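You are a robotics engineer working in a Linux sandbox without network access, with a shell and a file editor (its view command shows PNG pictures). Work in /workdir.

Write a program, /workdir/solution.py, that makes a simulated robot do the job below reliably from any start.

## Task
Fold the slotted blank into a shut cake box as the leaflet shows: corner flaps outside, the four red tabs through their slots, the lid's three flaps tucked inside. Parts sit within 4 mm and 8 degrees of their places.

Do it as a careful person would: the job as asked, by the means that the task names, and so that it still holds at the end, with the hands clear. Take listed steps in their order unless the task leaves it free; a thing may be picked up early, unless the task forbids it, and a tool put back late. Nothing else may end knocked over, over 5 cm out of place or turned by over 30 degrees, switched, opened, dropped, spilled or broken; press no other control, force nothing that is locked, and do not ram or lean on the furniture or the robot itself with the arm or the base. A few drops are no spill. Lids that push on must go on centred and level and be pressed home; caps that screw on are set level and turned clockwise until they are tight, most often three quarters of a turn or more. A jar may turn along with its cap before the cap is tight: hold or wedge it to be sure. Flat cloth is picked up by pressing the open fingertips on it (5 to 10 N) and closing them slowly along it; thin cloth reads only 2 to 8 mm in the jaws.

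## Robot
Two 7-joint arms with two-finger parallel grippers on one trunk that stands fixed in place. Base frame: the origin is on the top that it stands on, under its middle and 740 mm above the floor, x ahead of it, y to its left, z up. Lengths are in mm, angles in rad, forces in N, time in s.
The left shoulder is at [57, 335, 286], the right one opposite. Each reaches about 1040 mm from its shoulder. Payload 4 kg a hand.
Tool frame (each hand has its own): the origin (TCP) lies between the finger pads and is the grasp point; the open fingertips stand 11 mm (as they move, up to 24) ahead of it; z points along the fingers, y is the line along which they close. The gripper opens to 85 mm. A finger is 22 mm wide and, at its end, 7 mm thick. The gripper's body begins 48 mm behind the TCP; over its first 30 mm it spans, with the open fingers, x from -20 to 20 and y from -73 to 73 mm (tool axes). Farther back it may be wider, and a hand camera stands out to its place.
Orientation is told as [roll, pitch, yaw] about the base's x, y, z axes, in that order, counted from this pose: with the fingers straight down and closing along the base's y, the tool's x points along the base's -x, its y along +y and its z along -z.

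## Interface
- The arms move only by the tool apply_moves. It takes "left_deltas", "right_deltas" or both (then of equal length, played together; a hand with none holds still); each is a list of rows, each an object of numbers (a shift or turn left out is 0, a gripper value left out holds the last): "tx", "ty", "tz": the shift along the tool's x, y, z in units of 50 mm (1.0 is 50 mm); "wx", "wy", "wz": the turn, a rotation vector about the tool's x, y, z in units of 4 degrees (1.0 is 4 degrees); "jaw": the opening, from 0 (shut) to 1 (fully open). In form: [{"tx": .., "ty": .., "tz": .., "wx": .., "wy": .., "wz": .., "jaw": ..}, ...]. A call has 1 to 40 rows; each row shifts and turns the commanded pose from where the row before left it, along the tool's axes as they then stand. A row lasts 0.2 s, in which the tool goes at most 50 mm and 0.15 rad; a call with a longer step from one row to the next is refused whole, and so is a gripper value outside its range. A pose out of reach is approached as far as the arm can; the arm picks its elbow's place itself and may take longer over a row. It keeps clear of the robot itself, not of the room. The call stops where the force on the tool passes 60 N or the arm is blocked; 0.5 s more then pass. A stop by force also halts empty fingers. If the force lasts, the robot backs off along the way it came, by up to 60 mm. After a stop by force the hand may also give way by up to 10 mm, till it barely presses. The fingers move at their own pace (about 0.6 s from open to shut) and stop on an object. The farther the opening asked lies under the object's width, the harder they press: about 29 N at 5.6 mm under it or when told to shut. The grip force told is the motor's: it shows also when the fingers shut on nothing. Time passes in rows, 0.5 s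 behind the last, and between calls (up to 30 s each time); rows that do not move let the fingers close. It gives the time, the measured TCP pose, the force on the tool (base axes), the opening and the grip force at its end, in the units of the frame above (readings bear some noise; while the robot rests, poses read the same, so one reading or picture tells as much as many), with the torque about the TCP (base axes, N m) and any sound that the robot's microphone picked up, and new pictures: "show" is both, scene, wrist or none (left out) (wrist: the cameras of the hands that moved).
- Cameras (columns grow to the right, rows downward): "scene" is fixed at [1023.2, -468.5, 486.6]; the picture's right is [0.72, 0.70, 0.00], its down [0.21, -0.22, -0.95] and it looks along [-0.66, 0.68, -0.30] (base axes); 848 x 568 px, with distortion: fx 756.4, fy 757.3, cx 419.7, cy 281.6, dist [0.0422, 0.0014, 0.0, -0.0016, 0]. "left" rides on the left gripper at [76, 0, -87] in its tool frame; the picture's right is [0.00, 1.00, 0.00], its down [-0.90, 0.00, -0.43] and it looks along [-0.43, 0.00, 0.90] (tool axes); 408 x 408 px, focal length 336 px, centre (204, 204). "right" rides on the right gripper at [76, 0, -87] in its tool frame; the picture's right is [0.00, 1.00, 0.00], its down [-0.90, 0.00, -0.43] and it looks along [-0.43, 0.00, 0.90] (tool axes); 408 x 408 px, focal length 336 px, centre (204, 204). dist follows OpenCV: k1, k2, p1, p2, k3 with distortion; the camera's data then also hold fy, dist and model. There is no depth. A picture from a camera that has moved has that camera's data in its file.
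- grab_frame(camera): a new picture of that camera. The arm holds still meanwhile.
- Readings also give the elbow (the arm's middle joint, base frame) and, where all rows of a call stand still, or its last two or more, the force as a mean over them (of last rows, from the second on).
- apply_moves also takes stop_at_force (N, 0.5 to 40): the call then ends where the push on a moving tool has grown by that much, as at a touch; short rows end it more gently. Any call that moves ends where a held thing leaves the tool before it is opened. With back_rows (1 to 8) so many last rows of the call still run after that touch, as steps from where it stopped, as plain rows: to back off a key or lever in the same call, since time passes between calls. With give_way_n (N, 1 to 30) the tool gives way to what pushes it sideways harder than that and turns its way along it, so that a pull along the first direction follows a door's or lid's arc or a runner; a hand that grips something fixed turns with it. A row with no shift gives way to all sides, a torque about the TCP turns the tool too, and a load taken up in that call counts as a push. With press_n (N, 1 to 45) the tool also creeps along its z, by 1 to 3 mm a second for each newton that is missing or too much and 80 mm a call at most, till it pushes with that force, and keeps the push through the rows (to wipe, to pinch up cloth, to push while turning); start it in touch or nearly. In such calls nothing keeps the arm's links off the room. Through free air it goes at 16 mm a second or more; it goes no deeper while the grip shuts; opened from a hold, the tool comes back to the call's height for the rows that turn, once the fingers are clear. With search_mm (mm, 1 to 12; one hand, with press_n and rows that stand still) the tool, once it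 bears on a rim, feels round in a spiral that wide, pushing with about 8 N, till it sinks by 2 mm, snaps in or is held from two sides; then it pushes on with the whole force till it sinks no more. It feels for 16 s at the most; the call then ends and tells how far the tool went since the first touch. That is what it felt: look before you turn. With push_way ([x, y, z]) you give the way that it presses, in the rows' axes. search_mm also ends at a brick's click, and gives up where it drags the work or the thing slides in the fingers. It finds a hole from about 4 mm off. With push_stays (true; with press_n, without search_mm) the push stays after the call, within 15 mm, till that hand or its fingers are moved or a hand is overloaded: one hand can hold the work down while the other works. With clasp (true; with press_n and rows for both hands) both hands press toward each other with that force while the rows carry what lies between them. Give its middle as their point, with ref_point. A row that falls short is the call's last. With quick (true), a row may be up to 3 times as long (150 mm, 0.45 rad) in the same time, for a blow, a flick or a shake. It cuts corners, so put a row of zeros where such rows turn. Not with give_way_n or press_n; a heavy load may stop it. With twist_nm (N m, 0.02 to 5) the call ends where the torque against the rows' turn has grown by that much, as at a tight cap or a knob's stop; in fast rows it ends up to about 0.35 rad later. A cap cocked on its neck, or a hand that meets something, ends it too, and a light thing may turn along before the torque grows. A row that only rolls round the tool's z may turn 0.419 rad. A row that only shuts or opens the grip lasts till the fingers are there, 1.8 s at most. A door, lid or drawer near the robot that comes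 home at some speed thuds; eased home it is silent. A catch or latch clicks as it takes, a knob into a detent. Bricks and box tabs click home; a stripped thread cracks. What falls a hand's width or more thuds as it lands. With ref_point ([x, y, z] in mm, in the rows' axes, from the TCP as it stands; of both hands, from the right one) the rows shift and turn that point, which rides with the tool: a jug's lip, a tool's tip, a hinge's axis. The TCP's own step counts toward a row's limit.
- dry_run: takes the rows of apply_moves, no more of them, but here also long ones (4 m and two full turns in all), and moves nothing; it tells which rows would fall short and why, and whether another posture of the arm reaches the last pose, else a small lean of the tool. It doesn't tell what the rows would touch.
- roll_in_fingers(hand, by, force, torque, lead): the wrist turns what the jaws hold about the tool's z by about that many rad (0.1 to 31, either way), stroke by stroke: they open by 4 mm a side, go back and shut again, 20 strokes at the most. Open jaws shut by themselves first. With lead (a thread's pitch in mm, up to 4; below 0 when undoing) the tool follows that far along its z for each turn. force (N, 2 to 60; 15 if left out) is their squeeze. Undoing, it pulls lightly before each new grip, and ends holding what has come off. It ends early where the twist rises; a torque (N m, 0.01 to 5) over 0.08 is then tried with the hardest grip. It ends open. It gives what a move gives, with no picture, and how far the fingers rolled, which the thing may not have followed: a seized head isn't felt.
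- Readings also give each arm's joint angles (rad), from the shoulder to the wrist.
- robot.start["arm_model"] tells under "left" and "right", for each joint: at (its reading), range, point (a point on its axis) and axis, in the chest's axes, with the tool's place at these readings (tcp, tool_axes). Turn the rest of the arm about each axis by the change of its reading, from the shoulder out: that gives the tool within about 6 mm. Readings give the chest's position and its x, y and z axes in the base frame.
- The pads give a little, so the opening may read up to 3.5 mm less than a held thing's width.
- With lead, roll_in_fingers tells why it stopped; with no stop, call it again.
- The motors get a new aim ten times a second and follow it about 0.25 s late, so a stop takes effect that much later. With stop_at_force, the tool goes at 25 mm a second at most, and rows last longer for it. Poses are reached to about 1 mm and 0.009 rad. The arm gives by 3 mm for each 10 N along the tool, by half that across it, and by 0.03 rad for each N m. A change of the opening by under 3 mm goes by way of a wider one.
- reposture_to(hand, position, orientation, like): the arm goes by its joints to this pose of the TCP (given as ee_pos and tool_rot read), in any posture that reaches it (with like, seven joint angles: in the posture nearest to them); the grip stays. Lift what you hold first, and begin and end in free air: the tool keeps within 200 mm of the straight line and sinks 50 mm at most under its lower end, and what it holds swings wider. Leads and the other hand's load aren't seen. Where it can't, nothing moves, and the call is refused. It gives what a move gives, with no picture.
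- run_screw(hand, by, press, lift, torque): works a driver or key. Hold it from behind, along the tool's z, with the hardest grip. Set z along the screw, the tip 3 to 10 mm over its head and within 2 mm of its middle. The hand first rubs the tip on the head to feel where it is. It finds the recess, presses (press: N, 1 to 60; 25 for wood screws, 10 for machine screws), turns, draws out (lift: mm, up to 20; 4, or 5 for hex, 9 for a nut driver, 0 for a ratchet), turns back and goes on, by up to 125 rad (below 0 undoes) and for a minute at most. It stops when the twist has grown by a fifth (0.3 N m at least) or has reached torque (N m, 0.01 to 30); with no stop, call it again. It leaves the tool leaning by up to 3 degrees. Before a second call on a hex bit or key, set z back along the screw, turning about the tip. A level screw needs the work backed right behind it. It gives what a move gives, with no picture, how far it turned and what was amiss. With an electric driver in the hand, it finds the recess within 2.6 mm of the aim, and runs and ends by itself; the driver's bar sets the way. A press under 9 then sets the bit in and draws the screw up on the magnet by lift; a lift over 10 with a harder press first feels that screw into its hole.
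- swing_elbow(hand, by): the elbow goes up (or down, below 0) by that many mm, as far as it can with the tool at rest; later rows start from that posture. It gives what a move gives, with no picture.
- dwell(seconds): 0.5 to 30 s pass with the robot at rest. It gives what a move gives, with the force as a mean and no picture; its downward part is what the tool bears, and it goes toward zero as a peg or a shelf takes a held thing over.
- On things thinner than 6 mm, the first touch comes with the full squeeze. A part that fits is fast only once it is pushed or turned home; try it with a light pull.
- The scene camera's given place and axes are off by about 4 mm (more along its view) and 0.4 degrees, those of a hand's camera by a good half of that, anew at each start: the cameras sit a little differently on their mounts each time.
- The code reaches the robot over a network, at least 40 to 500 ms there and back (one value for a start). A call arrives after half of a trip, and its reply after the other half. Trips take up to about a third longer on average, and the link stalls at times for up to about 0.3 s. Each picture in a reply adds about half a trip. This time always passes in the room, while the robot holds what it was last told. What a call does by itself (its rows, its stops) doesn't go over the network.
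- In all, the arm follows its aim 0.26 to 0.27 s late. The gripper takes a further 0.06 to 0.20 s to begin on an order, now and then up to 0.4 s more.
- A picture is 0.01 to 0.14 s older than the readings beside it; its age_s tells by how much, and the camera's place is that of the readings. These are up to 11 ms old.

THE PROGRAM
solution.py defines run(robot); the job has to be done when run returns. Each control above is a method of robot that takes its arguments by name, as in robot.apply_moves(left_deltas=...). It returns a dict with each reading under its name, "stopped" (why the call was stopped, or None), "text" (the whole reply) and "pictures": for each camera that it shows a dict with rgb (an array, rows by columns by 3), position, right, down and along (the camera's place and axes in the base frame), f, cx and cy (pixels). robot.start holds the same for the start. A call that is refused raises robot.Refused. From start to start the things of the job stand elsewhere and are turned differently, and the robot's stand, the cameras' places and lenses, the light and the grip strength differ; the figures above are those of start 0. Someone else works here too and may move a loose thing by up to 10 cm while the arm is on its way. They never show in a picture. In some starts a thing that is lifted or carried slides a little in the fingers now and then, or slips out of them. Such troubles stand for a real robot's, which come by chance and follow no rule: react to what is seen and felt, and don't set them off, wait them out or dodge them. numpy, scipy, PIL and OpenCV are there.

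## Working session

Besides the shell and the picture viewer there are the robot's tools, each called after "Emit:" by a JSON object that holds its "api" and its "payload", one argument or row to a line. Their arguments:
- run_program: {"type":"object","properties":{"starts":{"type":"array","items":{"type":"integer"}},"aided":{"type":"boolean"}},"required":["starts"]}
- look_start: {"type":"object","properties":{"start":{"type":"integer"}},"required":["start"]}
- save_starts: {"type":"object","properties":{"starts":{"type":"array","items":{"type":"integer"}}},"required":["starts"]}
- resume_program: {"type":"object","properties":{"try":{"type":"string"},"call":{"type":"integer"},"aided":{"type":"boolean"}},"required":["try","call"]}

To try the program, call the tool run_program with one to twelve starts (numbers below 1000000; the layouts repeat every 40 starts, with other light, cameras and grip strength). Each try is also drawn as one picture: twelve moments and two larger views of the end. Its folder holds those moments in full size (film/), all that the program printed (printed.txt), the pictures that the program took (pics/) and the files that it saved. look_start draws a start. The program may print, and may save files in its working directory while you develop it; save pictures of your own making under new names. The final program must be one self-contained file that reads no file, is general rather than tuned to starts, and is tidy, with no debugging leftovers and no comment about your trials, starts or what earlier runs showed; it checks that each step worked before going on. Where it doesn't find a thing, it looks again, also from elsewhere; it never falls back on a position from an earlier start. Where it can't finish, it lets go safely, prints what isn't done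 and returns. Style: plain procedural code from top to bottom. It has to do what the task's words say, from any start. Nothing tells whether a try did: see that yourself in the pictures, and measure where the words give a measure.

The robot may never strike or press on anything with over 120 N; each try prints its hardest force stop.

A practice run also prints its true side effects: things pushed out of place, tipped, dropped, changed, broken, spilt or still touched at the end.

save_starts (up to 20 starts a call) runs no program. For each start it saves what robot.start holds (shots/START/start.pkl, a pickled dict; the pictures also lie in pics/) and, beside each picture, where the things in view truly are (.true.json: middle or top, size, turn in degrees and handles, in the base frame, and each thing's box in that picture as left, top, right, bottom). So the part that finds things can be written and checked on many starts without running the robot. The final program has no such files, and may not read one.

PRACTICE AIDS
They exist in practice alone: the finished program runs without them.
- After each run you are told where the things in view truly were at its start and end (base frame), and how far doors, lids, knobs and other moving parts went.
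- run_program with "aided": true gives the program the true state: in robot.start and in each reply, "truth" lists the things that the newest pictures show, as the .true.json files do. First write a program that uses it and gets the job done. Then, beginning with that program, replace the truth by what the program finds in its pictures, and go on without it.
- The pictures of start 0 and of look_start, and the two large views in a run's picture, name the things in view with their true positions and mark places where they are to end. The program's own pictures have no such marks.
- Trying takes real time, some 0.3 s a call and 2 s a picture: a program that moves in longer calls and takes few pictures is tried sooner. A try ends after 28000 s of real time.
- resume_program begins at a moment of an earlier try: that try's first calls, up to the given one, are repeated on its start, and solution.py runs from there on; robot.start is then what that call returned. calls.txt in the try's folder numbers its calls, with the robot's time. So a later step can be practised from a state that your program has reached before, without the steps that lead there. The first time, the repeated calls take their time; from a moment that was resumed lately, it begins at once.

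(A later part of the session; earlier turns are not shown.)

```bash
cd /workdir/src; cat f_jobs.py g_plan.py h_look.py
```

```text
# ---------------------------------------------------------------- the jobs

BASE_SPOTS = [(x, y, 2) for x in (-32, 0, 32) for y in (-38, 0, 38)]
BACK_SPOTS = [(x, 100, 2) for x in (-40, 0, 40)]
LID_SPOTS = [(x, y, 2) for x in (-38, 0, 38) for y in (190, 226)]
ROOF_SPOTS = [(x, 88, 124) for x in (-45, 0, 45)]
BASE_RESTS = [(x, y, 0) for x in (-50, 50) for y in (-45, 45)]
BACK_RESTS = [(x, y, 0) for x in (-60, 60) for y in (45, 120)]
LID_RESTS = BACK_RESTS + [(x, 240, 0) for x in (-60, 60)]


def thinned(dots, spacing):
    return dots[np.unique(np.rint(dots / spacing), axis=0, return_index=True)[1]]


def blend(shape, other, share):
    return {name: angle + share * (other[name] - angle) for name, angle in shape.items()}


def make_job(shape, changes, work, hold, rests, shift=(0, 0, 0)):
    """A job with its usable ways, the card's shape after it, and the gaps between its two hands."""
    after = {**shape, **changes}
    work, hold = ([way for way in ways if way['room'] > 0] for ways in (work, hold))
    dots = [moved(on_table(np.multiply(share, shift)), card_dots(blend(shape, after, share))) for share in (0, 0.3, 0.6, 1)]
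    job = {'work': work, 'hold': hold, 'changes': changes, 'after': after, 'shift': shift, 'rests': np.array(rests, float),
           'dots': thinned(np.vstack(dots), 25)}
    if work and hold:
        holding = np.array([hand_balls(way['keys'][-1], way['path'][-1][1]) for way in hold], 'f4')
        job['pairs'] = np.array([(np.min([gap_between(holding, hand_balls(tool, way['opening']).astype('f4'))
                                          for tool in way['keys']], 0) - 4) / 20 for way in work])
    return job


def swept(shape, panel, goal):
    return [{**shape, panel: angle} for angle in np.linspace(shape[panel], goal, 5)]


def side_wall_job(shape, wall):
    work = fold_ways(shape, wall, (-38, 0, 38), 66.3, 173, 94, (9, 11), (0, 10, 20, -10), linger=12 + 25 * (shape[wall] > 70))
    shapes = swept(shape, wall, 173)
    hold = press_ways(shapes, 'base', BASE_SPOTS) + press_ways(shapes, 'back wall', BACK_SPOTS, 0.15)
    return make_job(shape, {wall: 93}, work, hold, BASE_RESTS + [(0, 100, 0)])


def tab_job(shape, tab):
    end, side, _ = tab.split()
    rests = BASE_RESTS + [(85 * SIDES[side], -80 if end == 'front' else 80, 0)]
    return make_job(shape, {tab: 83}, tab_ways(shape, f'{end} {side}'), press_ways([shape], 'base', BASE_SPOTS), rests)


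def loosen_flap_job(shape, flap):
    touched = [flap.replace('corner flap', 'tab'), 'back wall']
    work = fold_ways(shape, flap, (36,), 30, 100, 52, (6, 8), (0, -8, 6), touched=touched, linger=4)
    return make_job(shape, {flap: 52}, work, press_ways([shape], 'base', BASE_SPOTS), BASE_RESTS + BACK_RESTS)


def front_corner_job(shape, flap):
    side = flap.split()[1]
    if shape['front wall'] > 80 and shape[flap] > 40:
        return push_home_job(shape, flap)
    hold = press_ways(swept(shape, 'front wall', 90), 'base', BASE_SPOTS)
    return make_job(shape, {'front wall': 90, flap: 90}, wrap_ways(shape, side), hold, BASE_RESTS)


def push_home_job(shape, flap):
    work = flap_ways(shape, flap.removesuffix(' corner flap'))
    if shape['tipped']:
        return make_job(shape, {flap: 90}, work, press_ways([shape], 'front wall', ROOF_SPOTS, 0, ROOF_PUSH), BACK_RESTS)
    return make_job(shape, {flap: 90}, work, press_ways([shape], 'base', BASE_SPOTS), BASE_RESTS)


def back_corner_job(shape, flap):
    """The tray is tipped on to its back wall, so that the table holds that wall square."""
    side, tipped = flap.split()[1], {**shape, 'tipped': 90, 'back wall': 90}
    if shape['back wall'] > 80 and not shape['tipped']:
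        return push_home_job(shape, flap)
    work = fold_ways({**tipped, flap: min(shape[flap], 75)}, flap, (36,), 30, 90, 100, (10, 12), (32, 24, 42),
                     squeeze=(0, 0, 0, 4), touched=[f'back {side} tab', f'{side} wall', 'back wall'], linger=1,
                     press=-HOME_PUSH * SIDES[side] * X)
    if shape['tipped']:
        return make_job(shape, {flap: 90}, work, press_ways([shape], 'front wall', ROOF_SPOTS, 0, ROOF_PUSH), BACK_RESTS)
    rests = LID_RESTS + [(0, -10, 0)]
    first = make_job(shape, {}, tipping_ways(shape), press_ways([tipped], 'lid', LID_SPOTS), rests)
    return {**make_job(shape, {'tipped': 90, 'back wall': 90, flap: 90}, work, first['work'], rests), 'first': first}


def lid_flap_job(shape, flap):
    if flap == 'tuck flap':
        work = fold_ways(shape, flap, (-35, 0, 35), 19, 164, 92, (5, 5), (0, -8))
    else:
        work = fold_ways(shape, flap, (62,), 60, 166, 92, (9, 14), (0, 10, 20, -10))
    shapes = swept(shape, flap, 166)
    hold = press_ways(shapes, 'lid', LID_SPOTS) + press_ways(shapes, 'front wall', ROOF_SPOTS, 0.2, ROOF_PUSH)
    return make_job(shape, {flap: 92 if flap == 'tuck flap' else 95}, work, hold, LID_RESTS)


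def set_down_job(shape, swing):
    """The tray goes back on to its base, and may swing about the middle of its back crease meanwhile."""
    motion = [((*(61 * Y - turn(Z, share * swing) @ (61 * Y))[:2], share * swing), {**shape, 'tipped': 90 * (1 - share)})
              for share in np.linspace(0, 1, 13)]
    hold = [way for side in SIDES for way in pinch_ways(shape, f'{side} wall', (-15, 0, 15, 25), (15, 25, 35, 45), motion)]
    rests = np.vstack([moved(on_table(motion[-1][0]), BASE_RESTS), BACK_RESTS])
    return make_job(shape, {'tipped': 0}, [], hold, rests, motion[-1][0])


def lid_job(shape, _):
    """The holding fingertip also guides the tuck flap in past the rim, and then makes room."""
    return {**make_job(shape, {'lid': 90}, lid_ways(shape), rim_ways(shape), BASE_RESTS), 'holder leaves first': True}


def next_step(shape, tired=()):
    """The first step of the leaflet that isn't done: what makes its jobs, and the parts that are left."""
    def under(names, angle):
        return [name for name in names if shape[name] < angle or name in tired]

    front, back = ([f'{end} {side} corner flap' for side in SIDES] for end in ('front', 'back'))
    walls_down, lid_down = shape['back wall'] < 80, shape['tipped'] or shape['back wall'] < 80
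    steps = [(side_wall_job, under([f'{side} wall' for side in SIDES], 87) * (shape['front wall'] < 80)),
             (tab_job, under([flap.replace('corner flap', 'tab') for flap in front + back if shape[flap] < 25], 72)),
             (loosen_flap_job, under(back, 40) * walls_down),
             (front_corner_job, under(front, 78)),
             (back_corner_job, under(back, 78)),
             (lid_flap_job, (under(['left dust flap', 'right dust flap'], 91) + under(['tuck flap'], 80)) * bool(lid_down)),
             (set_down_job, [0, -35, 35] * bool(shape['tipped'])),
             (lid_job, under(['lid'], 85))]
    return next(((make, parts) for make, parts in steps if parts), (None, []))
# ---------------------------------------------------------------- planning

DICE = np.random.default_rng(0)


def way_rooms(hand, ways, grounds):
    """The room that each way leaves this arm with the blank at each pose, and where its wrist is then."""
    tools = grounds[:, None, None] @ np.array([way['keys'] for way in ways])
    joints, elbows = elbow_up(hand, tools)
    rooms = joint_room(joints).min(-1)
    rooms[np.ptp(joints[..., 4] + joints[..., 6], axis=-1) > 3.5] = -1
    usable = rooms > 0
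    balls = arm_balls(hand, tools[usable], elbows[usable], max(way['opening'] for way in ways))
    rooms[usable] = np.minimum(rooms[usable], air_room(hand, balls).min(-1))
    return np.minimum(rooms, [way['room'] for way in ways]), tools[:, :, -1, :3, 3] - WRIST_TO_TCP * tools[:, :, -1, :3, 2]


def worth(rooms):
    return np.where(rooms > 0, np.sqrt(np.clip(rooms, 0, 1)) + 0.5, -1)


def score_tables(job, grounds):
    """For each pose of the blank, scores by working hand, working way and holding way."""
    work, hold = job['work'], job['hold']
    costs = np.array([way['cost'] for way in work] or [0])[:, None] + ([way['cost'] for way in hold] or [0])
    works = {hand: way_rooms(hand, work, grounds) for hand in HANDS if work}
    holds = {hand: way_rooms(hand, hold, grounds) for hand in HANDS if hold}
    firsts = 'first' in job and score_tables(job['first'], grounds)
    for index, card in enumerate(card_room(job['dots'], job['rests'], grounds)):
        tables = []
        for worker in HANDS:
            rooms = np.full(costs.shape, card)
            if work:
                rooms = np.minimum(rooms, works[worker][0][index][:, None])
            if hold:
                rooms = np.minimum(rooms, holds[OTHER[worker]][0][index])
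            if work and hold:
                spread = works[worker][1][index][:, None] - holds[OTHER[worker]][1][index]
                uncrossed = (-SIDES[worker] * spread[..., 1] + 0.4 * np.abs(spread[..., 0]) - 60) / 80
                rooms = np.minimum.reduce([rooms, job['pairs'], uncrossed])
            tables.append(worth(rooms) - costs)
        yield np.minimum(tables, next(firsts).max(2)[::-1, None] if firsts else np.inf)


def place_scores(job, places):
    """The best score that a job can have with the blank at each of these places."""
    grounds = on_table(places)
    scores = np.full(len(places), -1.0)
    usable = np.flatnonzero(card_room(job['dots'], job['rests'], grounds) > 0) if job['work'] or job['hold'] else []
    for first in range(0, len(usable), 40):
        chunk = usable[first:first + 40]
        scores[chunk] = [table.max() for table in score_tables(job, grounds[chunk])]
    return scores


def placed(path, ground):
    return [(ground @ tool, opening, pace) for tool, opening, pace in path]


def try_way(hand, way, ground, dots, other=None):
    """Follows a way from the parking place and back. Returns the arm's balls at its end, or None."""
    path, leave = placed(way['path'], ground), placed(way['leave'], ground)
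    start, opening, _ = path[0]
    if trace(hand, elbow_up(hand, start)[0], start, path[1:] + leave, other)[0] <= 0:
        return None
    route, arrived = find_route(hand, ARM[hand]['tool'], ARM[hand]['joints'], start, opening, other, dots)
    for joints in (arrived, with_elbow_raised(hand, arrived, start)) if route else ():
        room, joints = trace(hand, joints, start, path[1:], other)
        balls = arm_balls(hand, path[-1][0], forward(hand, joints)[1], path[-1][1])
        if room > 0 and leave:
            room, joints = trace(hand, joints, path[-1][0], leave)
        if room > 0 and find_route(hand, (path + leave)[-1][0], joints, PARK[hand], way['opening'], other, None)[0]:
            return balls
    return None


def plan_job(job, place, whim=0.0, only=None):
    """The best choice of hands and ways that survives being followed, or None. A whim varies the choice."""
    if not job['work'] and not job['hold']:
        return None
    ground, dots = on_table(place), moved(on_table(place), job['dots'])
    scores = next(score_tables(job, ground[None]))
    scores += (scores > 0) * whim * (DICE.random((2, scores.shape[1], 1)) + DICE.random((2, 1, scores.shape[2])))
    if only:
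        scores, scores[only] = np.full(scores.shape, -1.0), scores[only]
    for _ in range(25):
        hand, work, hold = np.unravel_index(np.argmax(scores), scores.shape)
        if scores[hand, work, hold] <= 0:
            break
        worker = HANDS[hand]
        working, holding = (ways[index] if ways else None for ways, index in ((job['work'], work), (job['hold'], hold)))
        held = holding and try_way(OTHER[worker], holding, ground, dots)
        first = 'first' in job and held is not None and plan_job(job['first'], place, whim, (1 - hand, hold))
        if holding and held is None or first is None:
            scores[hand, :, hold] = -1
        elif working and try_way(worker, working, ground, dots, held) is None:
            scores[hand, work] -= 0.05 if try_way(worker, working, ground, dots) is not None else 2
            scores[hand, :, hold] -= 0.05
            scores[hand, work, hold] = -1
        else:
            return {'worker': worker, 'work': working, 'hold': holding, 'steady': first and first['hold'],
                    'score': scores[hand, work, hold]}
    return None


# ---------------------------------------------------------------- choosing a better place for the blank

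PLACE_STEP = np.array([25.0, 25.0, 15.0])
NEW_GRIP = 40.0


def carry_ways(shape):
    """Ways to pinch the blank, which can turn it too, and ways to drag it under a fingertip."""
    pinches, drags = [], []
    for side in SIDES:
        if shape[f'{side} wall'] > 78:
            pinches += pinch_ways(shape, f'{side} wall', (-20, 15), (25, 42) if shape['tipped'] else (-36, -18, 0, 18, 36))
        if shape[f'{side} dust flap'] > 78 and shape['tipped']:
            pinches += pinch_ways(shape, f'{side} dust flap', (62,), (-30, -10, 10))
    if shape['back wall'] == shape['tipped']:
        drags += press_ways([shape], 'lid', [(0, 160, 2), (0, 225, 2)], 0.3, FLOOR_PUSH, DRAG_AXES)
    if not shape['tipped']:
        drags += press_ways([shape], 'base', [(0, -35, 2), (0, 35, 2)], 0.2, FLOOR_PUSH, DRAG_AXES)
    return [{**way, 'turns': ways is pinches} for ways in (pinches, drags) for way in ways if way['room'] > 0]


def carry_costs(tolls, turns, start):
    """The least cost of bringing the blank from the start to each place, by grip, and with the hands off."""
    held, loose = np.full(tolls.shape, np.inf, 'f4'), np.full(tolls.shape[1:], np.inf, 'f4')
    loose[start] = 0
    while True:
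        near = ndimage.minimum_filter(held, (1, 3, 3, 1), mode='nearest')
        near[turns] = ndimage.minimum_filter(near[turns], (1, 1, 1, 3), mode='nearest')
        better = np.minimum(near, loose + NEW_GRIP) + tolls
        if not (better < held).any():
            return held, loose
        held, loose = better, np.minimum(loose, better.min(0))


def carry_legs(held, loose, turns, start, goal):
    """The cheapest grips, each with its cells, that lead from the start to the goal."""
    legs, cell = [], goal
    while cell != start:
        grip, cells = int(np.argmin(held[(slice(None), *cell)])), [cell]
        while True:
            steps = itertools.product((0, -1, 1), (0, -1, 1), (0, -1, 1) if turns[grip] else (0,))
            around = [tuple(np.clip(np.add(cell, step), 0, np.array(loose.shape) - 1)) for step in steps]
            before = min(around, key=lambda near: held[grip][near])
            if loose[cell] + NEW_GRIP <= held[grip][before]:
                break
            cell = before
            cells.insert(0, cell)
        legs.insert(0, (grip, cells))
    return legs


def place_values(stages, places):
    """How much of the coming work can be done, and how easily, with the blank at each place."""
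    values, going, weight = np.zeros(len(places)), np.ones(len(places), bool), 1.0
    for jobs in stages:
        scores = np.array([place_scores(job, places[going]) for job in jobs])
        values[going] += weight * (np.clip(scores, 0, 1.2) ** 2).sum(0) + 6 * (weight == 1) * scores.max(0).clip(0, 1.1) ** 2
        going[going], weight = (scores > 0.6).all(0), 0.8
        if not going.any():
            break
    return values


def carrying(way, places):
    """A way to take hold, extended to move the blank through some places, in the frame of the first."""
    shifts = np.linalg.inv(on_table(places[0])) @ on_table(places)
    tool, opening, _ = way['path'][-1]
    path = [(shift @ tool, opening, STEADY if way['turns'] else SLOW) for shift in shifts[1:]]
    return {**way, 'leave': path + [path[-1]] * 2 + placed(way['leave'], shifts[-1])}


def plan_carry(shape, place, stages, shunned):
    """Grips that take the blank to a good place for the coming work: a list of (hand, way, places)."""
    low, high = np.minimum(-1, (np.array([60, -280]) - place[:2]) // 25), np.maximum(1, (np.array([430, 280]) - place[:2]) // 25)
    places = place + PLACE_STEP * np.moveaxis(np.mgrid[low[0]:high[0] + 1, low[1]:high[1] + 1, -12:13], 0, -1)
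    start, dots = (int(-low[0]), int(-low[1]), 12), card_dots(shape)[::3]
    rests = np.array(BACK_RESTS if shape['tipped'] else BASE_RESTS + [(0, 100, 0)], float)
    card = card_room(dots, rests, on_table(places))
    card[(card <= 0) & (card > card[start] - 0.1)] = 0.01
    ways = carry_ways(shape)
    grips = list(itertools.product(HANDS, ways))
    turns = np.array([way['turns'] for _, way in grips])
    rooms = np.full((len(grips), *card.shape), -1.0, 'f4')
    cells = np.argwhere(card > 0) if turns.any() else np.argwhere((card > 0) & (places[..., 2] == place[2]))
    for chunk in np.array_split(cells, len(cells) // 300 + 1):
        chunk = tuple(chunk.T)
        rooms[(slice(None), *chunk)] = np.hstack([way_rooms(hand, ways, on_table(places[chunk]))[0] for hand in HANDS]).T
    rooms = np.minimum(rooms, card)
    costs = np.array([way['cost'] + (0.3 if way['turns'] else 1.0) for _, way in grips])[:, None, None, None]
    tolls = np.where(rooms > 0, costs + 0.4 / rooms.clip(0.03, 1), np.inf).astype('f4')
    held, loose = carry_costs(tolls, turns, start)
    tried = np.any([np.abs((on_table(places) - on_table(spot)) @ [100, 0, 0, 1]).max(-1) < 12 for spot in shunned], 0)
    values, cells = np.zeros(card.shape), DICE.permutation(np.argwhere(np.isfinite(loose) & ~tried))
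    for first in range(0, len(cells), 500):
        chunk = tuple(cells[first:first + 500].T)
        values[chunk] = place_values(stages, places[chunk])
        if values.max() > 7.5:
            break
    for _ in range(12):
        gains = np.where(values > 0, values - loose / NEW_GRIP, -np.inf)
        goal = np.unravel_index(np.argmax(gains), gains.shape)
        if not np.isfinite(gains[goal]):
            break
        if not any(plan_job(job, places[goal]) for job in stages[0]):
            values[goal] = 0
            continue
        legs = []
        for grip, cells in carry_legs(held, loose, turns, start, goal):
            (hand, way), track = grips[grip], places[tuple(np.transpose(cells))]
            track[1:-1] = (track[:-2] + track[1:-1] + track[2:]) / 3
            if try_way(hand, carrying(way, track), on_table(track[0]), moved(on_table(track[0]), dots)) is None:
                tolls[grip] = np.inf
                held, loose = carry_costs(tolls, turns, start)
                break
            legs.append((hand, way, track))
        else:
            return legs
    raise RuntimeError('no place for the next fold can be reached')




# ---------------------------------------------------------------- looking round

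OVERLOOK = {hand: pose([440, -220 * SIDES[hand], 315], turn(Z, 180 + 15 * SIDES[hand]) @ TOOL_DOWN) for hand in HANDS}
VIEW_AXES = [turn(Z, toward) @ turn(Y, lean) @ turn(Z, roll) @ TOOL_DOWN
             for lean in (0, 22) for toward in range(0, 360, 60) for roll in range(0, 360, 45) if lean or not toward]


def view_from(robot, hand, spot, distance, used):
    """Takes a picture down the fingers at a spot, turned as unlike the used poses as the arm allows."""
    tools = np.array([drawn_back(pose(spot, axes), distance) for axes in VIEW_AXES])
    rooms = way_rooms(hand, [{'keys': tool[None], 'opening': 40, 'room': 1} for tool in tools], np.eye(4)[None])[0][0]
    unlike = [min([apart(tool, other)[1] for other in used], default=0) for tool in tools]
    for index in np.argsort(-(np.minimum(rooms, 0.6) * 2 + unlike))[:12]:
        route = rooms[index] > 0 and route_from_here(hand, tools[index], FULLY_OPEN)
        if route:
            play(robot, hand, route)
            used.append(tools[index])
            return settle(robot, hand)
    return None
```

```bash
cd /workdir/src; cat i_run.py dev_truth.py dev_log.py dev_room.py dev_fake.py mk.py t_load.py
```

```text
# ---------------------------------------------------------------- doing the work

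TAB_HOLDS_S = 700


def press(robot, hand, push, idle):
    """Goes on, a little at a time, until the fingertips push with about this force. Returns whether they do."""
    arm, way = ARM[hand], unit(push)
    for _ in range(5):
        missing = (push + arm['force'] - idle) @ way
        if missing < 0.2 * np.linalg.norm(push):
            return True
        deeper = pose(min(4 if way[2] < -0.9 else 1.5, missing / 2.5) * way)
        arm['ground'] = deeper @ arm['ground']
        play(robot, hand, [(deeper @ arm['tool'], arm['opening'], 2.0)])
    return False


def begin(robot, hand, way):
    """Takes a hand from its parking place to the card, aims by its camera, and follows a way."""
    arm = ARM[hand]
    travel(robot, hand, placed(way['path'] + way['leave'], on_table(BOX['place'])))
    aim(settle(robot, hand), hand)
    arm.update(ground=on_table(BOX['place']), way=way, since=BOX['time'])
    idle = arm['force']
    play(robot, hand, placed(way['path'][1:], arm['ground']))
    if way['press'] is not None and not press(robot, hand, arm['ground'][:3, :3] @ way['press'], idle) and way['press'][2]:
        raise RuntimeError(f'the {hand} hand found nothing to press on')
    note('  way', hand, *way.get('name', ''), 'F', ((arm['force'] - idle) @ arm['ground'][:3, :3]).round())


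def leave(robot, hand):
    arm = ARM[hand]
    play(robot, hand, placed(arm['way']['leave'], arm['ground']))
    arm['way'] = None


def carry_out(robot, job, plan):
    """Does a job with one hand holding and the other working, and looks at what came of it."""
    worker, holder, before = plan['worker'], OTHER[plan['worker']], (BOX['place'], dict(BOX['shape']))
    if plan['steady']:
        begin(robot, worker, plan['steady'])
    begin(robot, holder, plan['hold'])
    BOX['shape'].update({name: job['after'][name] for name in ('tipped', 'back wall')})
    BOX['place'] = place_of(on_table(BOX['place']) @ on_table(job['shift']))
    if plan['steady']:
        leave(robot, worker)
        park(robot, worker)
    if plan['work']:
        begin(robot, worker, plan['work'])
        BOX['shape'].update(job['changes'])
        BOX['pushed home'].update({name: BOX['time'] for name in job['changes'] if 'corner' in name and plan['work']['press'] is not None})
        if 'holder leaves first' in job:
            leave(robot, holder)
        leave(robot, worker)
        inspect(settle(robot, worker), worker, job['changes'])
        park(robot, worker)
    if ARM[holder]['way']:
        leave(robot, holder)
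    inspect(settle(robot, holder), holder, job['changes'])
    park(robot, holder)
    take_stock(robot, [before])


def relocate(robot, stages, shunned):
    """Moves the blank to where both hands can do the coming work."""
    for hand, way, track in plan_carry(BOX['shape'], BOX['place'], stages, shunned):
        note('carry', hand, 'pinch' if way['turns'] else 'drag', track[0].round(), '->', track[-1].round())
        before, error = (BOX['place'], dict(BOX['shape'])), BOX['place'] - track[0]
        error[2] = wrap(error[2])
        if np.abs(error).max() > 15:
            return
        track = track + error * np.linspace([1, 1, 1], [0, 0, not way['turns']], len(track))
        begin(robot, hand, carrying(way, track))
        BOX['place'] = track[-1]
        leave(robot, hand)
        park(robot, hand)
        take_stock(robot, [before])


def let_go(robot):
    """Takes both hands off the card, straight back along their fingers, and parks them."""
    for hand in sorted(HANDS, key=lambda hand: -ARM[hand]['since']):
        arm = ARM[hand]
        if arm['way']:
            opening, arm['way'] = arm['way']['opening'], None
            play(robot, hand, [(arm['tool'], opening, SLOW)] * 2 + [(drawn_back(arm['tool'], 90), opening, STEADY)])
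    for hand in sorted(HANDS, key=lambda hand: apart(ARM[hand]['tool'], PARK[OTHER[hand]])[0]):
        park(robot, hand)


def coming_stages(jobs):
    """These jobs, and the jobs of the next two steps as they will be by then."""
    stages, shape = [jobs], dict(BOX['shape'])
    for _ in range(2):
        for job in stages[-1]:
            shape.update(job['changes'])
        make, parts = next_step(shape)
        if parts:
            stages.append([make(dict(shape), part) for part in parts])
    return stages


def advance(robot, make, parts, whim, shunned):
    """Does the easiest of these parts, or else moves the blank. Returns the part that was worked on."""
    jobs = [make(dict(BOX['shape']), part) for part in parts]
    plans = [plan_job(job, BOX['place'], whim) for job in jobs]
    scores = [plan['score'] if plan else 0 for plan in plans]
    best = int(np.argmax(scores))
    if scores[best] <= (0 if shunned else 0.6):
        shunned.append(BOX['place'])
        return relocate(robot, coming_stages(jobs), shunned)
    for hand in HANDS:
        calibrate(robot, hand)
    note(make.__name__, parts[best], plans[best]['worker'], '%.2f' % scores[best])
    carry_out(robot, jobs[best], plans[best])
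    shunned.clear()
    return parts[best]


def fold_box(robot):
    """Works through the leaflet, each time from the first step that the pictures show as not done."""
    tries, troubles, shunned = {}, 0, []
    while True:
        checkpoint(robot)
        tired = [flap for flap, time in BOX['pushed home'].items() if BOX['time'] - time > TAB_HOLDS_S and BOX['shape']['lid'] < 20]
        make, parts = next_step(BOX['shape'], tired)
        if not parts:
            return
        failed = max(tries.get((make, part), 0) for part in parts)
        if failed > 4 or len(shunned) > 5:
            raise RuntimeError(f'repeated tries did not fold: {", ".join(map(str, parts))}')
        try:
            part = advance(robot, make, parts, 0.1 * min(3, failed + troubles), shunned)
            tries[make, part] = tries.get((make, part), 0) + 1
        except (RuntimeError, robot.Refused) as trouble:
            note('TROUBLE', trouble, loud=True)
            troubles += 1
            if troubles > 8:
                raise
            let_go(robot)
            take_stock(robot, [])


def run(robot):
    take_readings(robot.start)
    for hand in HANDS:
        ARM[hand].update(tool=ARM[hand]['measured'], opening=FULLY_OPEN, way=None, since=0)
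    try:
        survey(robot)
        fold_box(robot)
        print('The box is folded and shut.')
    except (RuntimeError, robot.Refused) as trouble:
        print('Not done:', trouble)


from scipy.optimize import least_squares
EDGE = {0: 300, 8: 390, 13: 300, 14: 200, 15: 250, 16: 300, 23: 300, 25: 300, 29: 300, 32: 300, 34: 300, 37: 300, 39: 300}
PIVOT = {'left wall': 0, 'right wall': 0, 'front wall': 0, 'back wall': 0, 'lid': 0, 'tuck flap': 0}
PIVOT.update({n: 33.9 for n in PANELS if 'corner' in n})
CAMERA, SHOTS = {}, []


def from_truth(truth):
    seen = {t['name'][16:] or 'box': t for t in truth if 'sturdy' in t['name']}
    now = {n: t['now'] for n, t in seen.items() if 'now' in t}
    shape = {**BOX['shape'], **now}
    names = [n for n in seen if n in PIVOT]
    def miss(p):
        frames = panel_frames({**shape, 'tipped': p[3]})
        spots = [moved(on_table(p[:3]) @ frames[n], [[PIVOT[n], 0, 0]])[0] - seen[n]['pivot'] for n in names]
        if 'box' in seen:
            spots.append(moved(on_table(p[:3]) @ frames['base'], [[0, 0, 0]])[0] - seen['box']['centre'])
        return np.r_[np.ravel(spots), 0.01 * (p - first)]
    first = np.r_[BOX['place'], BOX['shape']['tipped']]
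    fit = least_squares(miss, first)
    return fit.x, now, np.abs(fit.fun).max()


def brief(name):
    return ''.join(w[0] for w in name.split())


def record(kind, camera, hands_off, names=()):
    reply = DEV['reply']
    p, now, worst = from_truth(reply['truth'])
    picture = dict(reply['pictures'][camera]); picture['rgb'] = cv2.imencode('.png', picture['rgb'])[1].tobytes()
    shot = dict(kind=kind, camera=camera, picture=picture, place=BOX['place'], shape=dict(BOX['shape']), true=p, now=now, names=list(names), call=DEV['calls'],
                arms={h: {k: v for k, v in ARM[h].items() if k != 'way'} for h in HANDS})
    pickle.dump(shot, open('shot_%03d_%s.pkl' % (DEV['calls'], camera), 'wb'))
    odd = {brief(n): a for n, a in sorted(now.items()) if abs(a - BOX['shape'][n]) > 1.0}
    shift = p - np.r_[BOX['place'], BOX['shape']['tipped']]
    if hands_off and odd or np.abs(shift[:3]).max() > 2: note('   ', kind, camera, 'moved', shift.round(1), odd if hands_off else '')
    BOX['place'] = p[:3]
    if hands_off:
        BOX['shape'].update(now)
        if kind == 'stock': BOX['shape']['tipped'] = 90 * (p[3] > 45)
    return np.abs(shift[:3]).max()


def aim(picture, hand):
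    if record('aim', hand, False) > 10:
        raise RuntimeError('the blank has moved')


def inspect(picture, hand, names):
    record('inspect', hand, True, names)


def take_stock(robot, others):
    robot.grab_frame(camera='scene')
    record('stock', 'scene', True)


def calibrate(robot, hand):
    if hand not in CAMERA:
        used = CAMERA[hand] = []
        for distance in (260, 140, 260, 140):
            if view_from(robot, hand, moved(on_table(BOX['place']), [[0, 30, 0]])[0], distance, used):
                record('calib', hand, False)
        note('calib', hand, len(used), ['%.1f' % apart(used[0], u)[1] for u in used])
        park(robot, hand)


def survey(robot):
    things = {t['name']: t for t in robot.start['truth']}
    box = things['sturdy cake box']
    BOX['place'] = np.array([*box['centre'][:2], box['yaw']])
    shots = [t for t in STARTS if np.abs(np.array(t[:2]) - box['centre'][:2]).max() < 3]
    true_room(things.values(), shots[0][2] if shots else None)
    DEV['reply'] = robot.start
    for camera in ('scene', 'left', 'right'): record('start', camera, False)
    for hand in sorted(HANDS, key=lambda hand: apart(ARM[hand]['tool'], PARK[OTHER[hand]])[0]):
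        park(robot, hand)
    for hand in HANDS:
        settle(robot, hand); record('survey', hand, False)
        play(robot, hand, [(OVERLOOK[hand], FULLY_OPEN, FAST)])
        settle(robot, hand); record('survey', hand, False)
    robot.grab_frame(camera='scene'); record('survey', 'scene', False)
    for hand in HANDS: park(robot, hand)
    take_stock(robot, [])


STARTS = [(117.0, 182.0, 300), (237.0, -346.0, None), (221.0, 45.0, None), (231.0, -322.0, None), (318.0, -418.0, None), (218.0, 10.0, None), (249.0, -323.0, None), (214.0, -290.0, None), (100.0, 179.0, 390), (184.0, -228.0, None), (152.0, -142.0, None), (170.0, -162.0, None), (183.0, -23.0, None), (133.0, -26.0, 300), (53.0, 130.0, 200), (94.0, 179.0, 250), (155.0, 163.0, 300), (211.0, 84.0, None), (209.0, -103.0, None), (220.0, -12.0, None), (204.0, -118.0, None), (272.0, -423.0, None), (244.0, -346.0, None), (162.0, 176.0, 300), (171.0, 111.0, None), (161.0, 140.0, 300), (132.0, -176.0, None), (120.0, -178.0, None), (8.0, -147.0, None), (111.0, 168.0, 300), (286.0, -336.0, None), (216.0, -130.0, None), (156.0, 41.0, 300), (198.0, -57.0, None), (174.0, 99.0, 300), (209.0, -38.0, None), (189.0, -235.0, None), (164.0, 152.0, 300), (242.0, -288.0, None), (122.0, 171.0, 300)]


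# ---------------------------------------------------------------- DEV logging and resuming
import base64, pickle, zlib, time
DEV = {'calls': 0, 'time': 0, 'saved': -1, 'log': open('log.txt', 'w')}


def note(*words, loud=None):
    line = '%3d %4.0f ' % (DEV['calls'], DEV['time']) + ' '.join(map(str, words))
    DEV['log'].write(line + '\n'); DEV['log'].flush()
    if loud or LOUD:
        print(line)


def note_heard(reply):
    for line in reply['text'].split('\n'):
        if 'heard' in line: note('   ', line)


def note_way(ways, *name):
    ways[-1]['name'] = name


class Counted:
    def __init__(self, robot):
        self.robot, self.start, self.Refused = robot, robot.start, robot.Refused

    def __getattr__(self, name):
        def call(*a, **k):
            DEV['calls'] += 1
            reply = getattr(self.robot, name)(*a, **k)
            DEV['time'] = reply.get('time', DEV['time'])
            DEV['reply'] = reply
            return reply
        return call


def checkpoint(robot):
    if DEV['saved'] != DEV['calls']:
        DEV['saved'] = DEV['calls']
        state = {name: globals()[name] for name in ('ARM', 'BOX', 'KEEP', 'CAMERA') if name in globals()}
        open('state_%03d.z' % DEV['calls'], 'wb').write(zlib.compress(pickle.dumps(state)))


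KEEP = {}
plain_run, plain_survey, plain_set_room = run, survey, set_room


def set_room(filled, table):
    KEEP['room'] = (np.packbits(filled), table)
    plain_set_room(filled, table)


def survey(robot):
    if not RESUME:
        return plain_survey(robot)
    for name, value in pickle.loads(zlib.decompress(base64.b64decode(RESUME[1]))).items():
        globals()[name].update(value)
    DEV['calls'] = DEV['saved'] = RESUME[0]
    set_room(np.unpackbits(KEEP['room'][0])[:GRID_SIZE.prod()].reshape(GRID_SIZE).astype(bool), KEEP['room'][1])


def run(robot):
    plain_run(Counted(robot))
    note('end', loud=True)
def true_room(things, table=None):
    filled = np.zeros(GRID_SIZE, bool)
    for t in things:
        if 'leaflet' in t['name']:
            L = (GRID - [t['centre'][0], t['centre'][1], 0]) @ turn(Z, t['yaw'])
            filled |= (np.abs(L[..., 0]) < 212) & (np.abs(L[..., 1]) < 100) & (L[..., 2] < np.clip((L[..., 1] + 100) * 2.4, 10, 268))
        if 't-shirt' in t['name']:
            filled |= (np.hypot(GRID[..., 0] - t['centre'][0], GRID[..., 1] - t['centre'][1]) < 115) & (GRID[..., 2] < 150)
    filled |= (np.abs(GRID[..., 1]) > 540) | (GRID[..., 0] > 580) | (GRID[..., 0] + GRID[..., 1] > 800)
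    set_room(filled, GRID[:, :, 0, 0] < (table or 600))


import sys,time,json,pickle,os
os.chdir('/workdir/src')
for f in 'a_geo b_arm c_room d_move e_ways f_jobs g_plan h_look dev_room i_run'.split(): exec(compile(open(f+'.py').read(),f+'.py','exec'))
sys.path.insert(0,'../work');from room import things
EDGE={0:300,8:390,13:300,14:200,15:250,16:300,23:300,25:300,29:300,32:300,34:300,37:300,39:300}
class Refused(Exception): pass
class Fake:
    Refused=Refused
    def __init__(s,n):
        s.n=n;s.start=pickle.load(open(f'../shots/{n}/start.pkl','rb'));s.start['time']=0;s.t=0;s.rep=0
        s.q={h:np.array(s.start[h+'_joint angles']) for h in HANDS};s.open={h:85 for h in HANDS}
        s.T={h:pose(s.start[h+'_ee_pos'],Rotation.from_euler('xyz',s.start[h+'_tool_rot']).as_matrix()@TOOL_DOWN) for h in HANDS}
    def reply(s,text=''):
        r={'text':text,'stopped':None,'time':s.t,'pictures':{'left':1,'right':1}}
        for h in HANDS:
            r.update({h+'_ee_pos':s.T[h][:3,3],h+'_tool_rot':Rotation.from_matrix(s.T[h][:3,:3]@TOOL_DOWN).as_euler('xyz'),h+'_joint angles':s.q[h],h+'_elbow':forward(h,s.q[h])[1],h+'_wrist_force':np.array([0,0,22.])*(ARM[h].get('way') is not None),h+'_opening':s.open[h]})
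        return r
    def apply_moves(s,**k):
        s.t+=0.9
        for h in HANDS:
            for r in k.get(h+'_deltas',[]):
                s.t+=0.2
                G=s.T[h]@pose(50*np.array([r['tx'],r['ty'],r['tz']]),Rotation.from_rotvec(4*np.array([r['wx'],r['wy'],r['wz']]),degrees=True).as_matrix())
                for T in between(s.T[h],G,22,0.07): s.q[h]=joint_step(h,joint_step(h,s.q[h],T),T)
                s.T[h]=G
                if 'jaw' in r: s.open[h]=85*r['jaw']
                if (s.q[h]<JOINT_LOW).any() or (s.q[h]>JOINT_HIGH).any():
                    import traceback;print(s.q[h].round(2),G[:3,3].round(),[f.name for f in traceback.extract_stack()][3:]);return s.reply('out of reach')
        return s.reply()
    def swing_elbow(s,hand,by):
        s.t+=3;q,e=elbow_up(hand,s.T[hand]);d=s.q[hand]-q
        q=q+d*min(1,28/np.linalg.norm(forward(hand,s.q[hand])[1]-e))
        for i in range(4): q=joint_step(hand,q,s.T[hand])
        s.q[hand]=q;return s.reply()
    def reposture_to(s,hand,position,orientation,like):
        s.t+=10;s.rep+=1;s.T[hand]=pose(position,Rotation.from_euler('xyz',orientation).as_matrix()@TOOL_DOWN);s.q[hand]=np.array(like);return s.reply()
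rng=np.random.default_rng(1);LOG=[]
def note(*a,loud=0):
    if loud: print('   ',*a)
    LOG.append(' '.join(map(str,a)))
    if V: print('%4.0f'%(time.time()-T0),LOG[-1])
def note_way(ways,*name): ways[-1]['name']=name
def checkpoint(robot): pass
def aim(*a): pass
def inspect(*a): pass
def note_heard(r): pass
CAMERA={}
def calibrate(robot,hand):
    if hand not in CAMERA:
        used=CAMERA[hand]=[]
        for distance in (260,140,260,140): view_from(robot,hand,moved(on_table(BOX['place']),[[0,30,0]])[0],distance,used)
        note('calib',hand,len(used),['%.1f'%apart(used[0],u)[1] for u in used]);park(robot,hand)
def take_stock(robot,o): robot.t+=2;BOX['place']=BOX['place']+rng.normal(0,1,3)*[1,1,0.3]
def survey(robot):
    th=things(robot.n);true_room(th.values(),EDGE.get(robot.n));b=th['sturdy cake box']
    BOX.update(place=np.array([*b['centre'][:2],b['yaw']]),shape=dict(FLAT))
    for h in sorted(HANDS,key=lambda h:apart(ARM[h]['tool'],PARK[OTHER[h]])[0]): park(robot,h)
V=len(sys.argv)==2
for n in map(int,sys.argv[1:]):
    T0=time.time();LOG.clear();CAMERA.clear();BOX['pushed home'].clear();r=Fake(n);run(r)
    print(n,'cpu %.0f robot %.0f'%(time.time()-T0,r.t),'repostures',r.rep,'carries',sum(l.startswith('carry') for l in LOG),'min score',min([l[-4:] for l in LOG if '_job' in l] or '-'),'last:',[l for l in LOG if 'stroke' not in l][-1:],flush=True)
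"""mk.py [truth] [quiet] [start=N] [resume=runs/dir:call] [extra=file]  -> ../solution.py"""
import sys,os,base64,re
os.chdir('/workdir/src');A=dict((a.split('=')+[1])[:2] for a in sys.argv[1:])
parts='a_geo b_arm c_room d_move e_ways f_jobs g_plan'.split()+['h_look']+(['dev_room','dev_truth'] if 'truth' in A else ['h_see'])+['i_run']
text=''.join(open(p+'.py').read() for p in parts)
if 'final' in A:
    text=re.sub(r'(?m)^ *(note|note_\w+|checkpoint)\(.*\n','',text)
else:
    res=None
    if 'resume' in A:
        d,c=A['resume'].split(':');res=(int(c),base64.b64encode(open(f'../runs/{d}/state_{int(c):03d}.z','rb').read()).decode())
    text+=f"\nLOUD = {'quiet' not in A}\nSTART = {A.get('start',19)}\nRESUME = {res!r}\n"
    if 'extra' in A: text+=open(A['extra']).read()
    text+=open('dev_log.py').read()
compile(text,'s','exec');open('../solution.py','w').write(text);print(len(text.split('\n')),'lines');os.system('date')
import sys,os,pickle,zlib,time
os.chdir('/workdir/src')
for f in 'a_geo b_arm c_room d_move e_ways f_jobs g_plan dev_room i_run'.split(): exec(compile(open(f+'.py').read(),f+'.py','exec'))
def note(*a): print(*a)
def note_way(ways,*name): ways[-1]['name']=name
KEEP={}
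def load(d,c):
    for n,v in pickle.loads(zlib.decompress(open(f'../runs/{d}/state_{c:03d}.z','rb').read())).items(): globals().setdefault(n,{}).update(v)
    set_room(np.unpackbits(KEEP['room'][0])[:GRID_SIZE.prod()].reshape(GRID_SIZE).astype(bool), KEEP['room'][1])
np.set_printoptions(suppress=True,precision=2,linewidth=170)
```

```bash
cd /workdir/runs; for s in 0 1 14 28 33; do echo "== $s"; cut -c1-190 032_start$s/log.txt | head -120 | grep -v "way \|resync" ; done; ls 032_start1; ls 032_start1/film
```

```text
== 0
 23   58 calib left 4 ['0.0', '3.1', '1.6', '1.6']
 33   88 calib right 4 ['0.0', '3.1', '1.6', '1.4']
 34   95 side_wall_job right wall left 1.03
 45  126     inspect left moved [-0.   1.6 -0.1 -0. ] {'rw': 96.8}
 51  135 side_wall_job left wall right 0.68
 63  172     inspect right moved [-0.1 -0.   0.   0. ] {'lw': 96.6}
 68  184 tab_job front right tab right 1.06
 78  208     inspect right moved [0.  0.1 0.  0. ] {'frcf': 5.6, 'frt': 89.9, 'fw': 10.1}
 83  220 carry right pinch [117. 184. -19.] -> [ 142.  134. -139.]
 90  252     stock scene moved [-0.4  1.5 -0.3  0. ] {'lw': 90.0}
 90  252 tab_job back left tab left 1.40
100  272     inspect left moved [ 0.  1. -0.  0.] {'blcf': 7.7, 'blt': 88.5}
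106  282 tab_job front left tab left 1.15
116  301     inspect left moved [0.4 0.5 0.  0.1] {'flcf': 4.8, 'flt': 89.8}
122  311 tab_job back right tab right 0.86
131  333     inspect right moved [ 0.  0. -0.  0.] {'brcf': 6.6}
136  345 loosen_flap_job back right corner flap right 1.34
145  368     inspect right moved [0.1 0.1 0.1 0. ] {'brcf': 50.0, 'brt': 31.0}
150  375 loosen_flap_job back left corner flap right 1.31
159  403     inspect right moved [-0.4  0.1 -0.1  0.1] {'blcf': 48.4}
164  415 front_corner_job front right corner flap right 1.19
173  446     heard: click
176  449     inspect right moved [ 0.7 -0.6  0.2  0. ] {'frcf': 91.6}
181  461 carry left pinch [ 142.  137. -139.] -> [ 217.  187. -199.]
187  486 front_corner_job front left corner flap left 1.28
196  513     heard: click
203  519     inspect left moved [-3.8 -0.1  1.4  0.1] {}
208  530 back_corner_job back left corner flap right 1.29
224  570     heard: click
235  585 back_corner_job back right corner flap right 0.80
249  614     inspect right moved [ 2.1 -0.8  0.2  0.6] {'brcf': 50.1, 'brt': 24.1}
252  623     inspect left moved [-2.2  1.3 -0.   0.5] {}
254  628 back_corner_job back right corner flap right 0.94
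264  654     inspect right moved [ 1.1 -0.6 -0.   0.6] {'brcf': 50.1, 'frcf': 53.5}
269  668 front_corner_job front right corner flap right 1.45
276  692     heard: click
281  697     inspect right moved [ 0.4 -0.1 -0.1  0.6] {'frcf': 91.6}
286  710 back_corner_job back right corner flap right 1.02
300  735     inspect right moved [ 2.4 -1.3  0.1  0.5] {'brcf': 50.1}
305  745 back_corner_job back right corner flap right 1.37
319  770     inspect right moved [ 2.7 -1.   0.1  0.6] {'brcf': 50.1}
322  778     inspect left moved [-3.2  1.6  0.   0.5] {}
324  780 back_corner_job back right corner flap right 1.07
337  807     inspect right moved [ 0.8 -0.2  0.1  0.7] {'brcf': 50.1}
342  819 end
== 1
  1    9 end
== 14
 21   62 calib left 4 ['0.0', '3.1', '1.6', '1.6']
 31   93 calib right 4 ['0.0', '3.1', '1.6', '1.6']
 32   97 side_wall_job left wall right 0.61
 34   98 carry right drag [ 53. 130. 175.] -> [128. 130. 175.]
 43  130 side_wall_job left wall left 1.20
 54  163     inspect left moved [-0.1  1.3 -0.1 -0. ] {'lw': 96.2}
 60  173 carry right pinch [127. 134. 174.] -> [ 77. 159. 294.]
 66  202     stock scene moved [ 0.6 -0.9 -0.2  0.1] {'lw': 89.9}
 66  202 side_wall_job right wall left 1.21
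 77  235     inspect left moved [-0.2  2.   0.  -0. ] {'rw': 95.4}
 83  248 tab_job back right tab left 1.37
 93  271     inspect left moved [-0.8  2.9  0.8  0. ] {'brcf': 8.6, 'brt': 85.0}
 98  282 tab_job front left tab right 1.01
108  304     inspect right moved [ 0.6 -2.9  2.   0.1] {'flt': 79.2}
113  314 carry right pinch [ 76. 161. -64.] -> [ 76. 161.  71.]
120  342     stock scene moved [ 0.8 -1.2  0.1  0.1] {'rw': 90.0}
120  342 tab_job front right tab left 1.46
130  369     inspect left moved [-0.   0.5 -0.1  0. ] {'frcf': 4.9, 'frt': 89.6, 'fw': 9.9}
136  385 carry right pinch [ 77. 161.  71.] -> [102. 186.  11.]
142  411 carry right pinch [102. 186.  11.] -> [  52.  186. -109.]
149  431 tab_job back left tab left 1.49
160  456     inspect left moved [-0.4  0.7 -0.2  0. ] {'blcf': 7.9, 'blt': 88.3}
165  467 loosen_flap_job back left corner flap left 1.46
180  507 loosen_flap_job back right corner flap right 0.99
190  537     inspect right moved [-0.4  1.   0.1  0.1] {'brcf': 47.3}
195  548 carry right pinch [  51.  190. -109.] -> [101. 140.  56.]
202  581 front_corner_job front right corner flap left 1.29
211  611     heard: click
214  615     inspect left moved [-1.5  1.1 -0.3  0.1] {'fw': 88.8}
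217  619     inspect right moved [ 0.  -0.8 -0.   0. ] {'frt': 86.0}
220  624 carry right pinch [ 99. 141.  56.] -> [124. 141.  71.]
227  654 carry right pinch [124. 141.  71.] -> [ 99. 191. 101.]
233  673 front_corner_job front left corner flap left 0.89
242  698     heard: click
250  707     inspect left moved [-0.9  3.5  0.4  0. ] {}
254  713     inspect right moved [ 0.2 -2.8  0.1  0. ] {}
256  719 carry left pinch [ 98. 193. 102.] -> [ 123. -132.  177.]
263  775     stock scene moved [-0.2 -4.   1.9 -0. ] {}
263  775 back_corner_job back left corner flap right 1.17
278  815     heard: click
286  828 TROUBLE no place for the next fold can be reached
287  828 TROUBLE no place for the next fold can be reached
288  828 TROUBLE no place for the next fold can be reached
289  828 TROUBLE no place for the next fold can be reached
290  828 TROUBLE no place for the next fold can be reached
291  828 TROUBLE no place for the next fold can be reached
292  828 end
== 28
 13   28 carry left drag [   8. -147.  -29.] -> [158. 153. -29.]
 22   72     stock scene moved [-1.3 -5.6  0.2 -0. ] {}
 30  102 calib left 4 ['0.0', '3.1', '1.6', '1.6']
 39  136 calib right 4 ['0.0', '3.1', '1.6', '1.6']
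 40  140 side_wall_job left wall right 1.29
 50  170     inspect right moved [ 0.4 -0.4  0.3  0. ] {'lw': 96.7}
 55  180 side_wall_job right wall right 1.29
 66  214     inspect right moved [-0.4  0.5 -0.2 -0. ] {'rw': 96.6}
 71  226 tab_job front right tab right 1.41
 80  246     inspect right moved [0.  0.2 0.  0.1] {'frcf': 5.1, 'frt': 89.3, 'fw': 9.8}
 85  254 tab_job front left tab right 1.03
 94  276     inspect right moved [0.1 0.  0.  0.1] {'flcf': 5.0, 'flt': 90.5}
 99  286 carry left pinch [156. 148. -29.] -> [ 56. 148. -89.]
105  306     stock scene moved [-0.7 -0.2  0.  -0. ] {'rw': 90.0}
105  306 tab_job back right tab left 1.26
115  329     inspect left moved [-0.   0.9 -0.1  0. ] {'brcf': 6.6}
120  340 tab_job back left tab left 1.16
130  362     inspect left moved [-0.   0.6 -0.1  0. ] {'blcf': 6.0}
135  373 loosen_flap_job back left corner flap left 1.37
145  403     inspect left moved [-1.3 -0.5 -1.2 -0. ] {'blcf': 32.7, 'blt': 60.6}
150  414 loosen_flap_job back left corner flap left 1.56
160  442     inspect left moved [ 0.   0.8 -0.1  0.1] {'blcf': 50.9}
165  452 loosen_flap_job back right corner flap left 1.32
176  481     inspect left moved [-0.6  1.5  0.1  0. ] {'brcf': 48.1, 'brt': 58.6}
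179  488     inspect right moved [ 0.6 -2.3  0.1 -0. ] {}
181  492 carry right pinch [ 55. 152. -90.] -> [205. 202. -45.]
187  521     stock scene moved [0.8 2.5 0.4 0. ] {'lw': 90.0}
187  521 front_corner_job front right corner flap right 0.93
195  553     heard: click
205  570 front_corner_job front left corner flap right 0.91
213  594     heard: click
223  610 carry left pinch [207. 205. -45.] -> [157.  80.  45.]
230  646 back_corner_job back right corner flap left 1.17
243  690 reposture left [-0.    0.    0.    0.   -0.    0.    0.01]
249  702     inspect left moved [0.1 0.4 0.2 0.6] {'brcf': 49.8, 'brt': 27.3}
252  708     inspect right moved [-38.   17.8 -11.5 -43.6] {'bw': 46.5}
254  713 back_corner_job back right corner flap left 1.35
262  730 TROUBLE the right hand found nothing to press on
265  738 back_corner_job back right corner flap left 1.56
273  753 TROUBLE the right hand found nothing to press on
276  760 back_corner_job back right corner flap left 1.62
284  775 TROUBLE the right hand found nothing to press on
287  781 back_corner_job back right corner flap left 1.73
295  798 TROUBLE the right hand found nothing to press on
298  805 back_corner_job back right corner flap left 1.78
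306  822 TROUBLE the right hand found nothing to press on
309  828 back_corner_job back right corner flap left 1.63
317  846 TROUBLE the right hand found nothing to press on
320  854 back_corner_job back right corner flap left 1.65
328  872 TROUBLE the right hand found nothing to press on
331  880 back_corner_job back right corner flap left 1.74
339  897 TROUBLE the right hand found nothing to press on
342  904 back_corner_job back right corner flap left 1.64
350  922 TROUBLE the right hand found nothing to press on
350  922 end
== 33
  4   24 reposture right [-0.02 -0.   -0.02  0.    0.   -0.   -0.01]
 22   66 calib left 4 ['0.0', '3.1', '1.6', '1.6']
 31   96 calib right 4 ['0.0', '3.1', '1.6', '1.6']
 32  100 side_wall_job left wall right 0.95
 43  134     inspect right moved [ 0.  -0.1 -0.2 -0. ] {'lw': 96.4}
 48  146 carry left pinch [199. -57. 162.] -> [299. 118. 117.]
 54  175     stock scene moved [ 2.4  0.2 -0.1 -0. ] {'lw': 90.1}
 54  175 side_wall_job right wall right 1.30
 65  216     inspect right moved [ 0.5 -0.5 -0.1 -0. ] {'rw': 96.2}
 70  230 tab_job back left tab right 1.44
 80  255     inspect right moved [ 0.1 -0.2 -0.2 -0. ] {'blcf': 7.3, 'blt': 88.6}
 85  265 tab_job front right tab left 1.43
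 93  283     aim left moved [ 1.4  2.   0.2 -0. ] 
 96  290     inspect left moved [ 0.8  0.7 -0.2 -0.2] {'frcf': 5.1, 'frt': 90.3, 'fw': 9.8}
101  302 tab_job back right tab left 1.39
111  326     inspect left moved [0.5 0.5 0.1 0. ] {'brcf': 8.7, 'brt': 86.3}
116  338 tab_job front left tab right 0.70
126  360     inspect right moved [-1.6  1.9  2.  -0. ] {'flcf': 7.9, 'flt': 67.4, 'fw': 11.1}
131  370 tab_job front left tab right 1.29
140  393     inspect right moved [-0.7  1.9  1.4 -0. ] {'flcf': 6.7, 'flt': 74.4, 'fw': 12.2}
145  403 loosen_flap_job back left corner flap right 1.42
155  431     inspect right moved [ 0.9  0.1 -0.4 -0. ] {'blcf': 49.3}
160  441 loosen_flap_job back right corner flap right 1.43
170  468     inspect right moved [ 0.9 -0.5  0.1 -0. ] {'brcf': 49.3, 'brt': 67.2}
175  478 front_corner_job front right corner flap left 1.35
183  499     aim left moved [ 1.  2. -0. -0.] 
185  513     heard: click
189  518     inspect left moved [0.2 0.9 0.1 0.1] {'frcf': 91.5}
194  530 front_corner_job front left corner flap left 1.36
202  553     heard: click
210  563     inspect left moved [-2.2  3.2  1.3  0. ] {}
213  568     inspect right moved [ 0.  -3.2 -0.2  0. ] {}
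215  572 back_corner_job back left corner flap right 1.26
230  619     heard: click
238  633 carry left pinch [305. 125. 121.] -> [380. 100. 121.]
244  661 back_corner_job back right corner flap right 1.27
251  686     heard: click
257  693     inspect right moved [1.3 0.1 0.9 0.5] {'brcf': 91.5}
262  708 lid_flap_job tuck flap right 1.16
272  744     inspect right moved [0.8 0.4 0.3 0.5] {'tf': 83.3}
277  758 lid_flap_job left dust flap left 1.13
289  794     inspect left moved [ 0.4  0.1 -0.3  0.3] {'brcf': 51.1, 'frcf': 53.5, 'ldf': 91.4}
294  805 front_corner_job front right corner flap right 1.39
301  824     heard: click
306  830     inspect right moved [-0.6 -0.2  0.4  0.5] {'frcf': 91.5}
311  841 back_corner_job back right corner flap right 1.40
318  862     heard: click
324  869     inspect right moved [ 1.2 -1.1  0.9  0.5] {'brcf': 91.5}
327  878     inspect left moved [-1.9  3.3  0.2  0.5] {}
329  880 lid_flap_job right dust flap right 0.83
339  916     inspect right moved [ 0.1 -0.2  0.1  0.4] {'rdf': 91.2}
344  926 carry left pinch [379. 104. 124.] -> [ 229. -271.   19.]
351  953     stock scene moved [2.2 1.1 0.6 0.4] {}
351  953 set_down_job 35 left 0.93
355  970 TROUBLE the right hand was stopped: stopped in row 32 (right hand): the arm was blocked (upper arm on something outside); the commanded pose is now the measured one
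356  973 end
calls.txt
film
film.png
log.txt
pics
printed.txt
shot_000_left.pkl
shot_000_right.pkl
shot_000_scene.pkl
solution.py
00_0s.png
01_0s.png
02_0s.png
03_9s.png
04_9s.png
05_9s.png
06_9s.png
07_9s.png
08_9s.png
09_9s.png
10_9s.png
11_9s.png
```

```bash
cd /workdir/runs; cat 032_start1/printed.txt | cut -c1-400; cat 032_start1/calls.txt | cut -c1-400; tail -5 032_start33/calls.txt | cut -c1-400; cat 032_start33/printed.txt | cut -c1-400 | tail
```

```text
Not done: the left hand was stopped: stopped in row 16 (left hand): the arm was blocked (upper arm on something outside); the commanded pose is now the measured one
  1    9 end
1 8.7 s apply_moves
352 958.5 s apply_moves
353 960.0 s swing_elbow
354 961.1 s apply_moves
355 970.4 s apply_moves
356 973.1 s apply_moves
355  970 TROUBLE the right hand was stopped: stopped in row 32 (right hand): the arm was blocked (upper arm on something outside); the commanded pose is now the measured one
Not done: the right hand was stopped: stopped in row 8 (right hand): the arm was blocked (upper arm on something outside); the commanded pose is now the measured one
356  973 end
```

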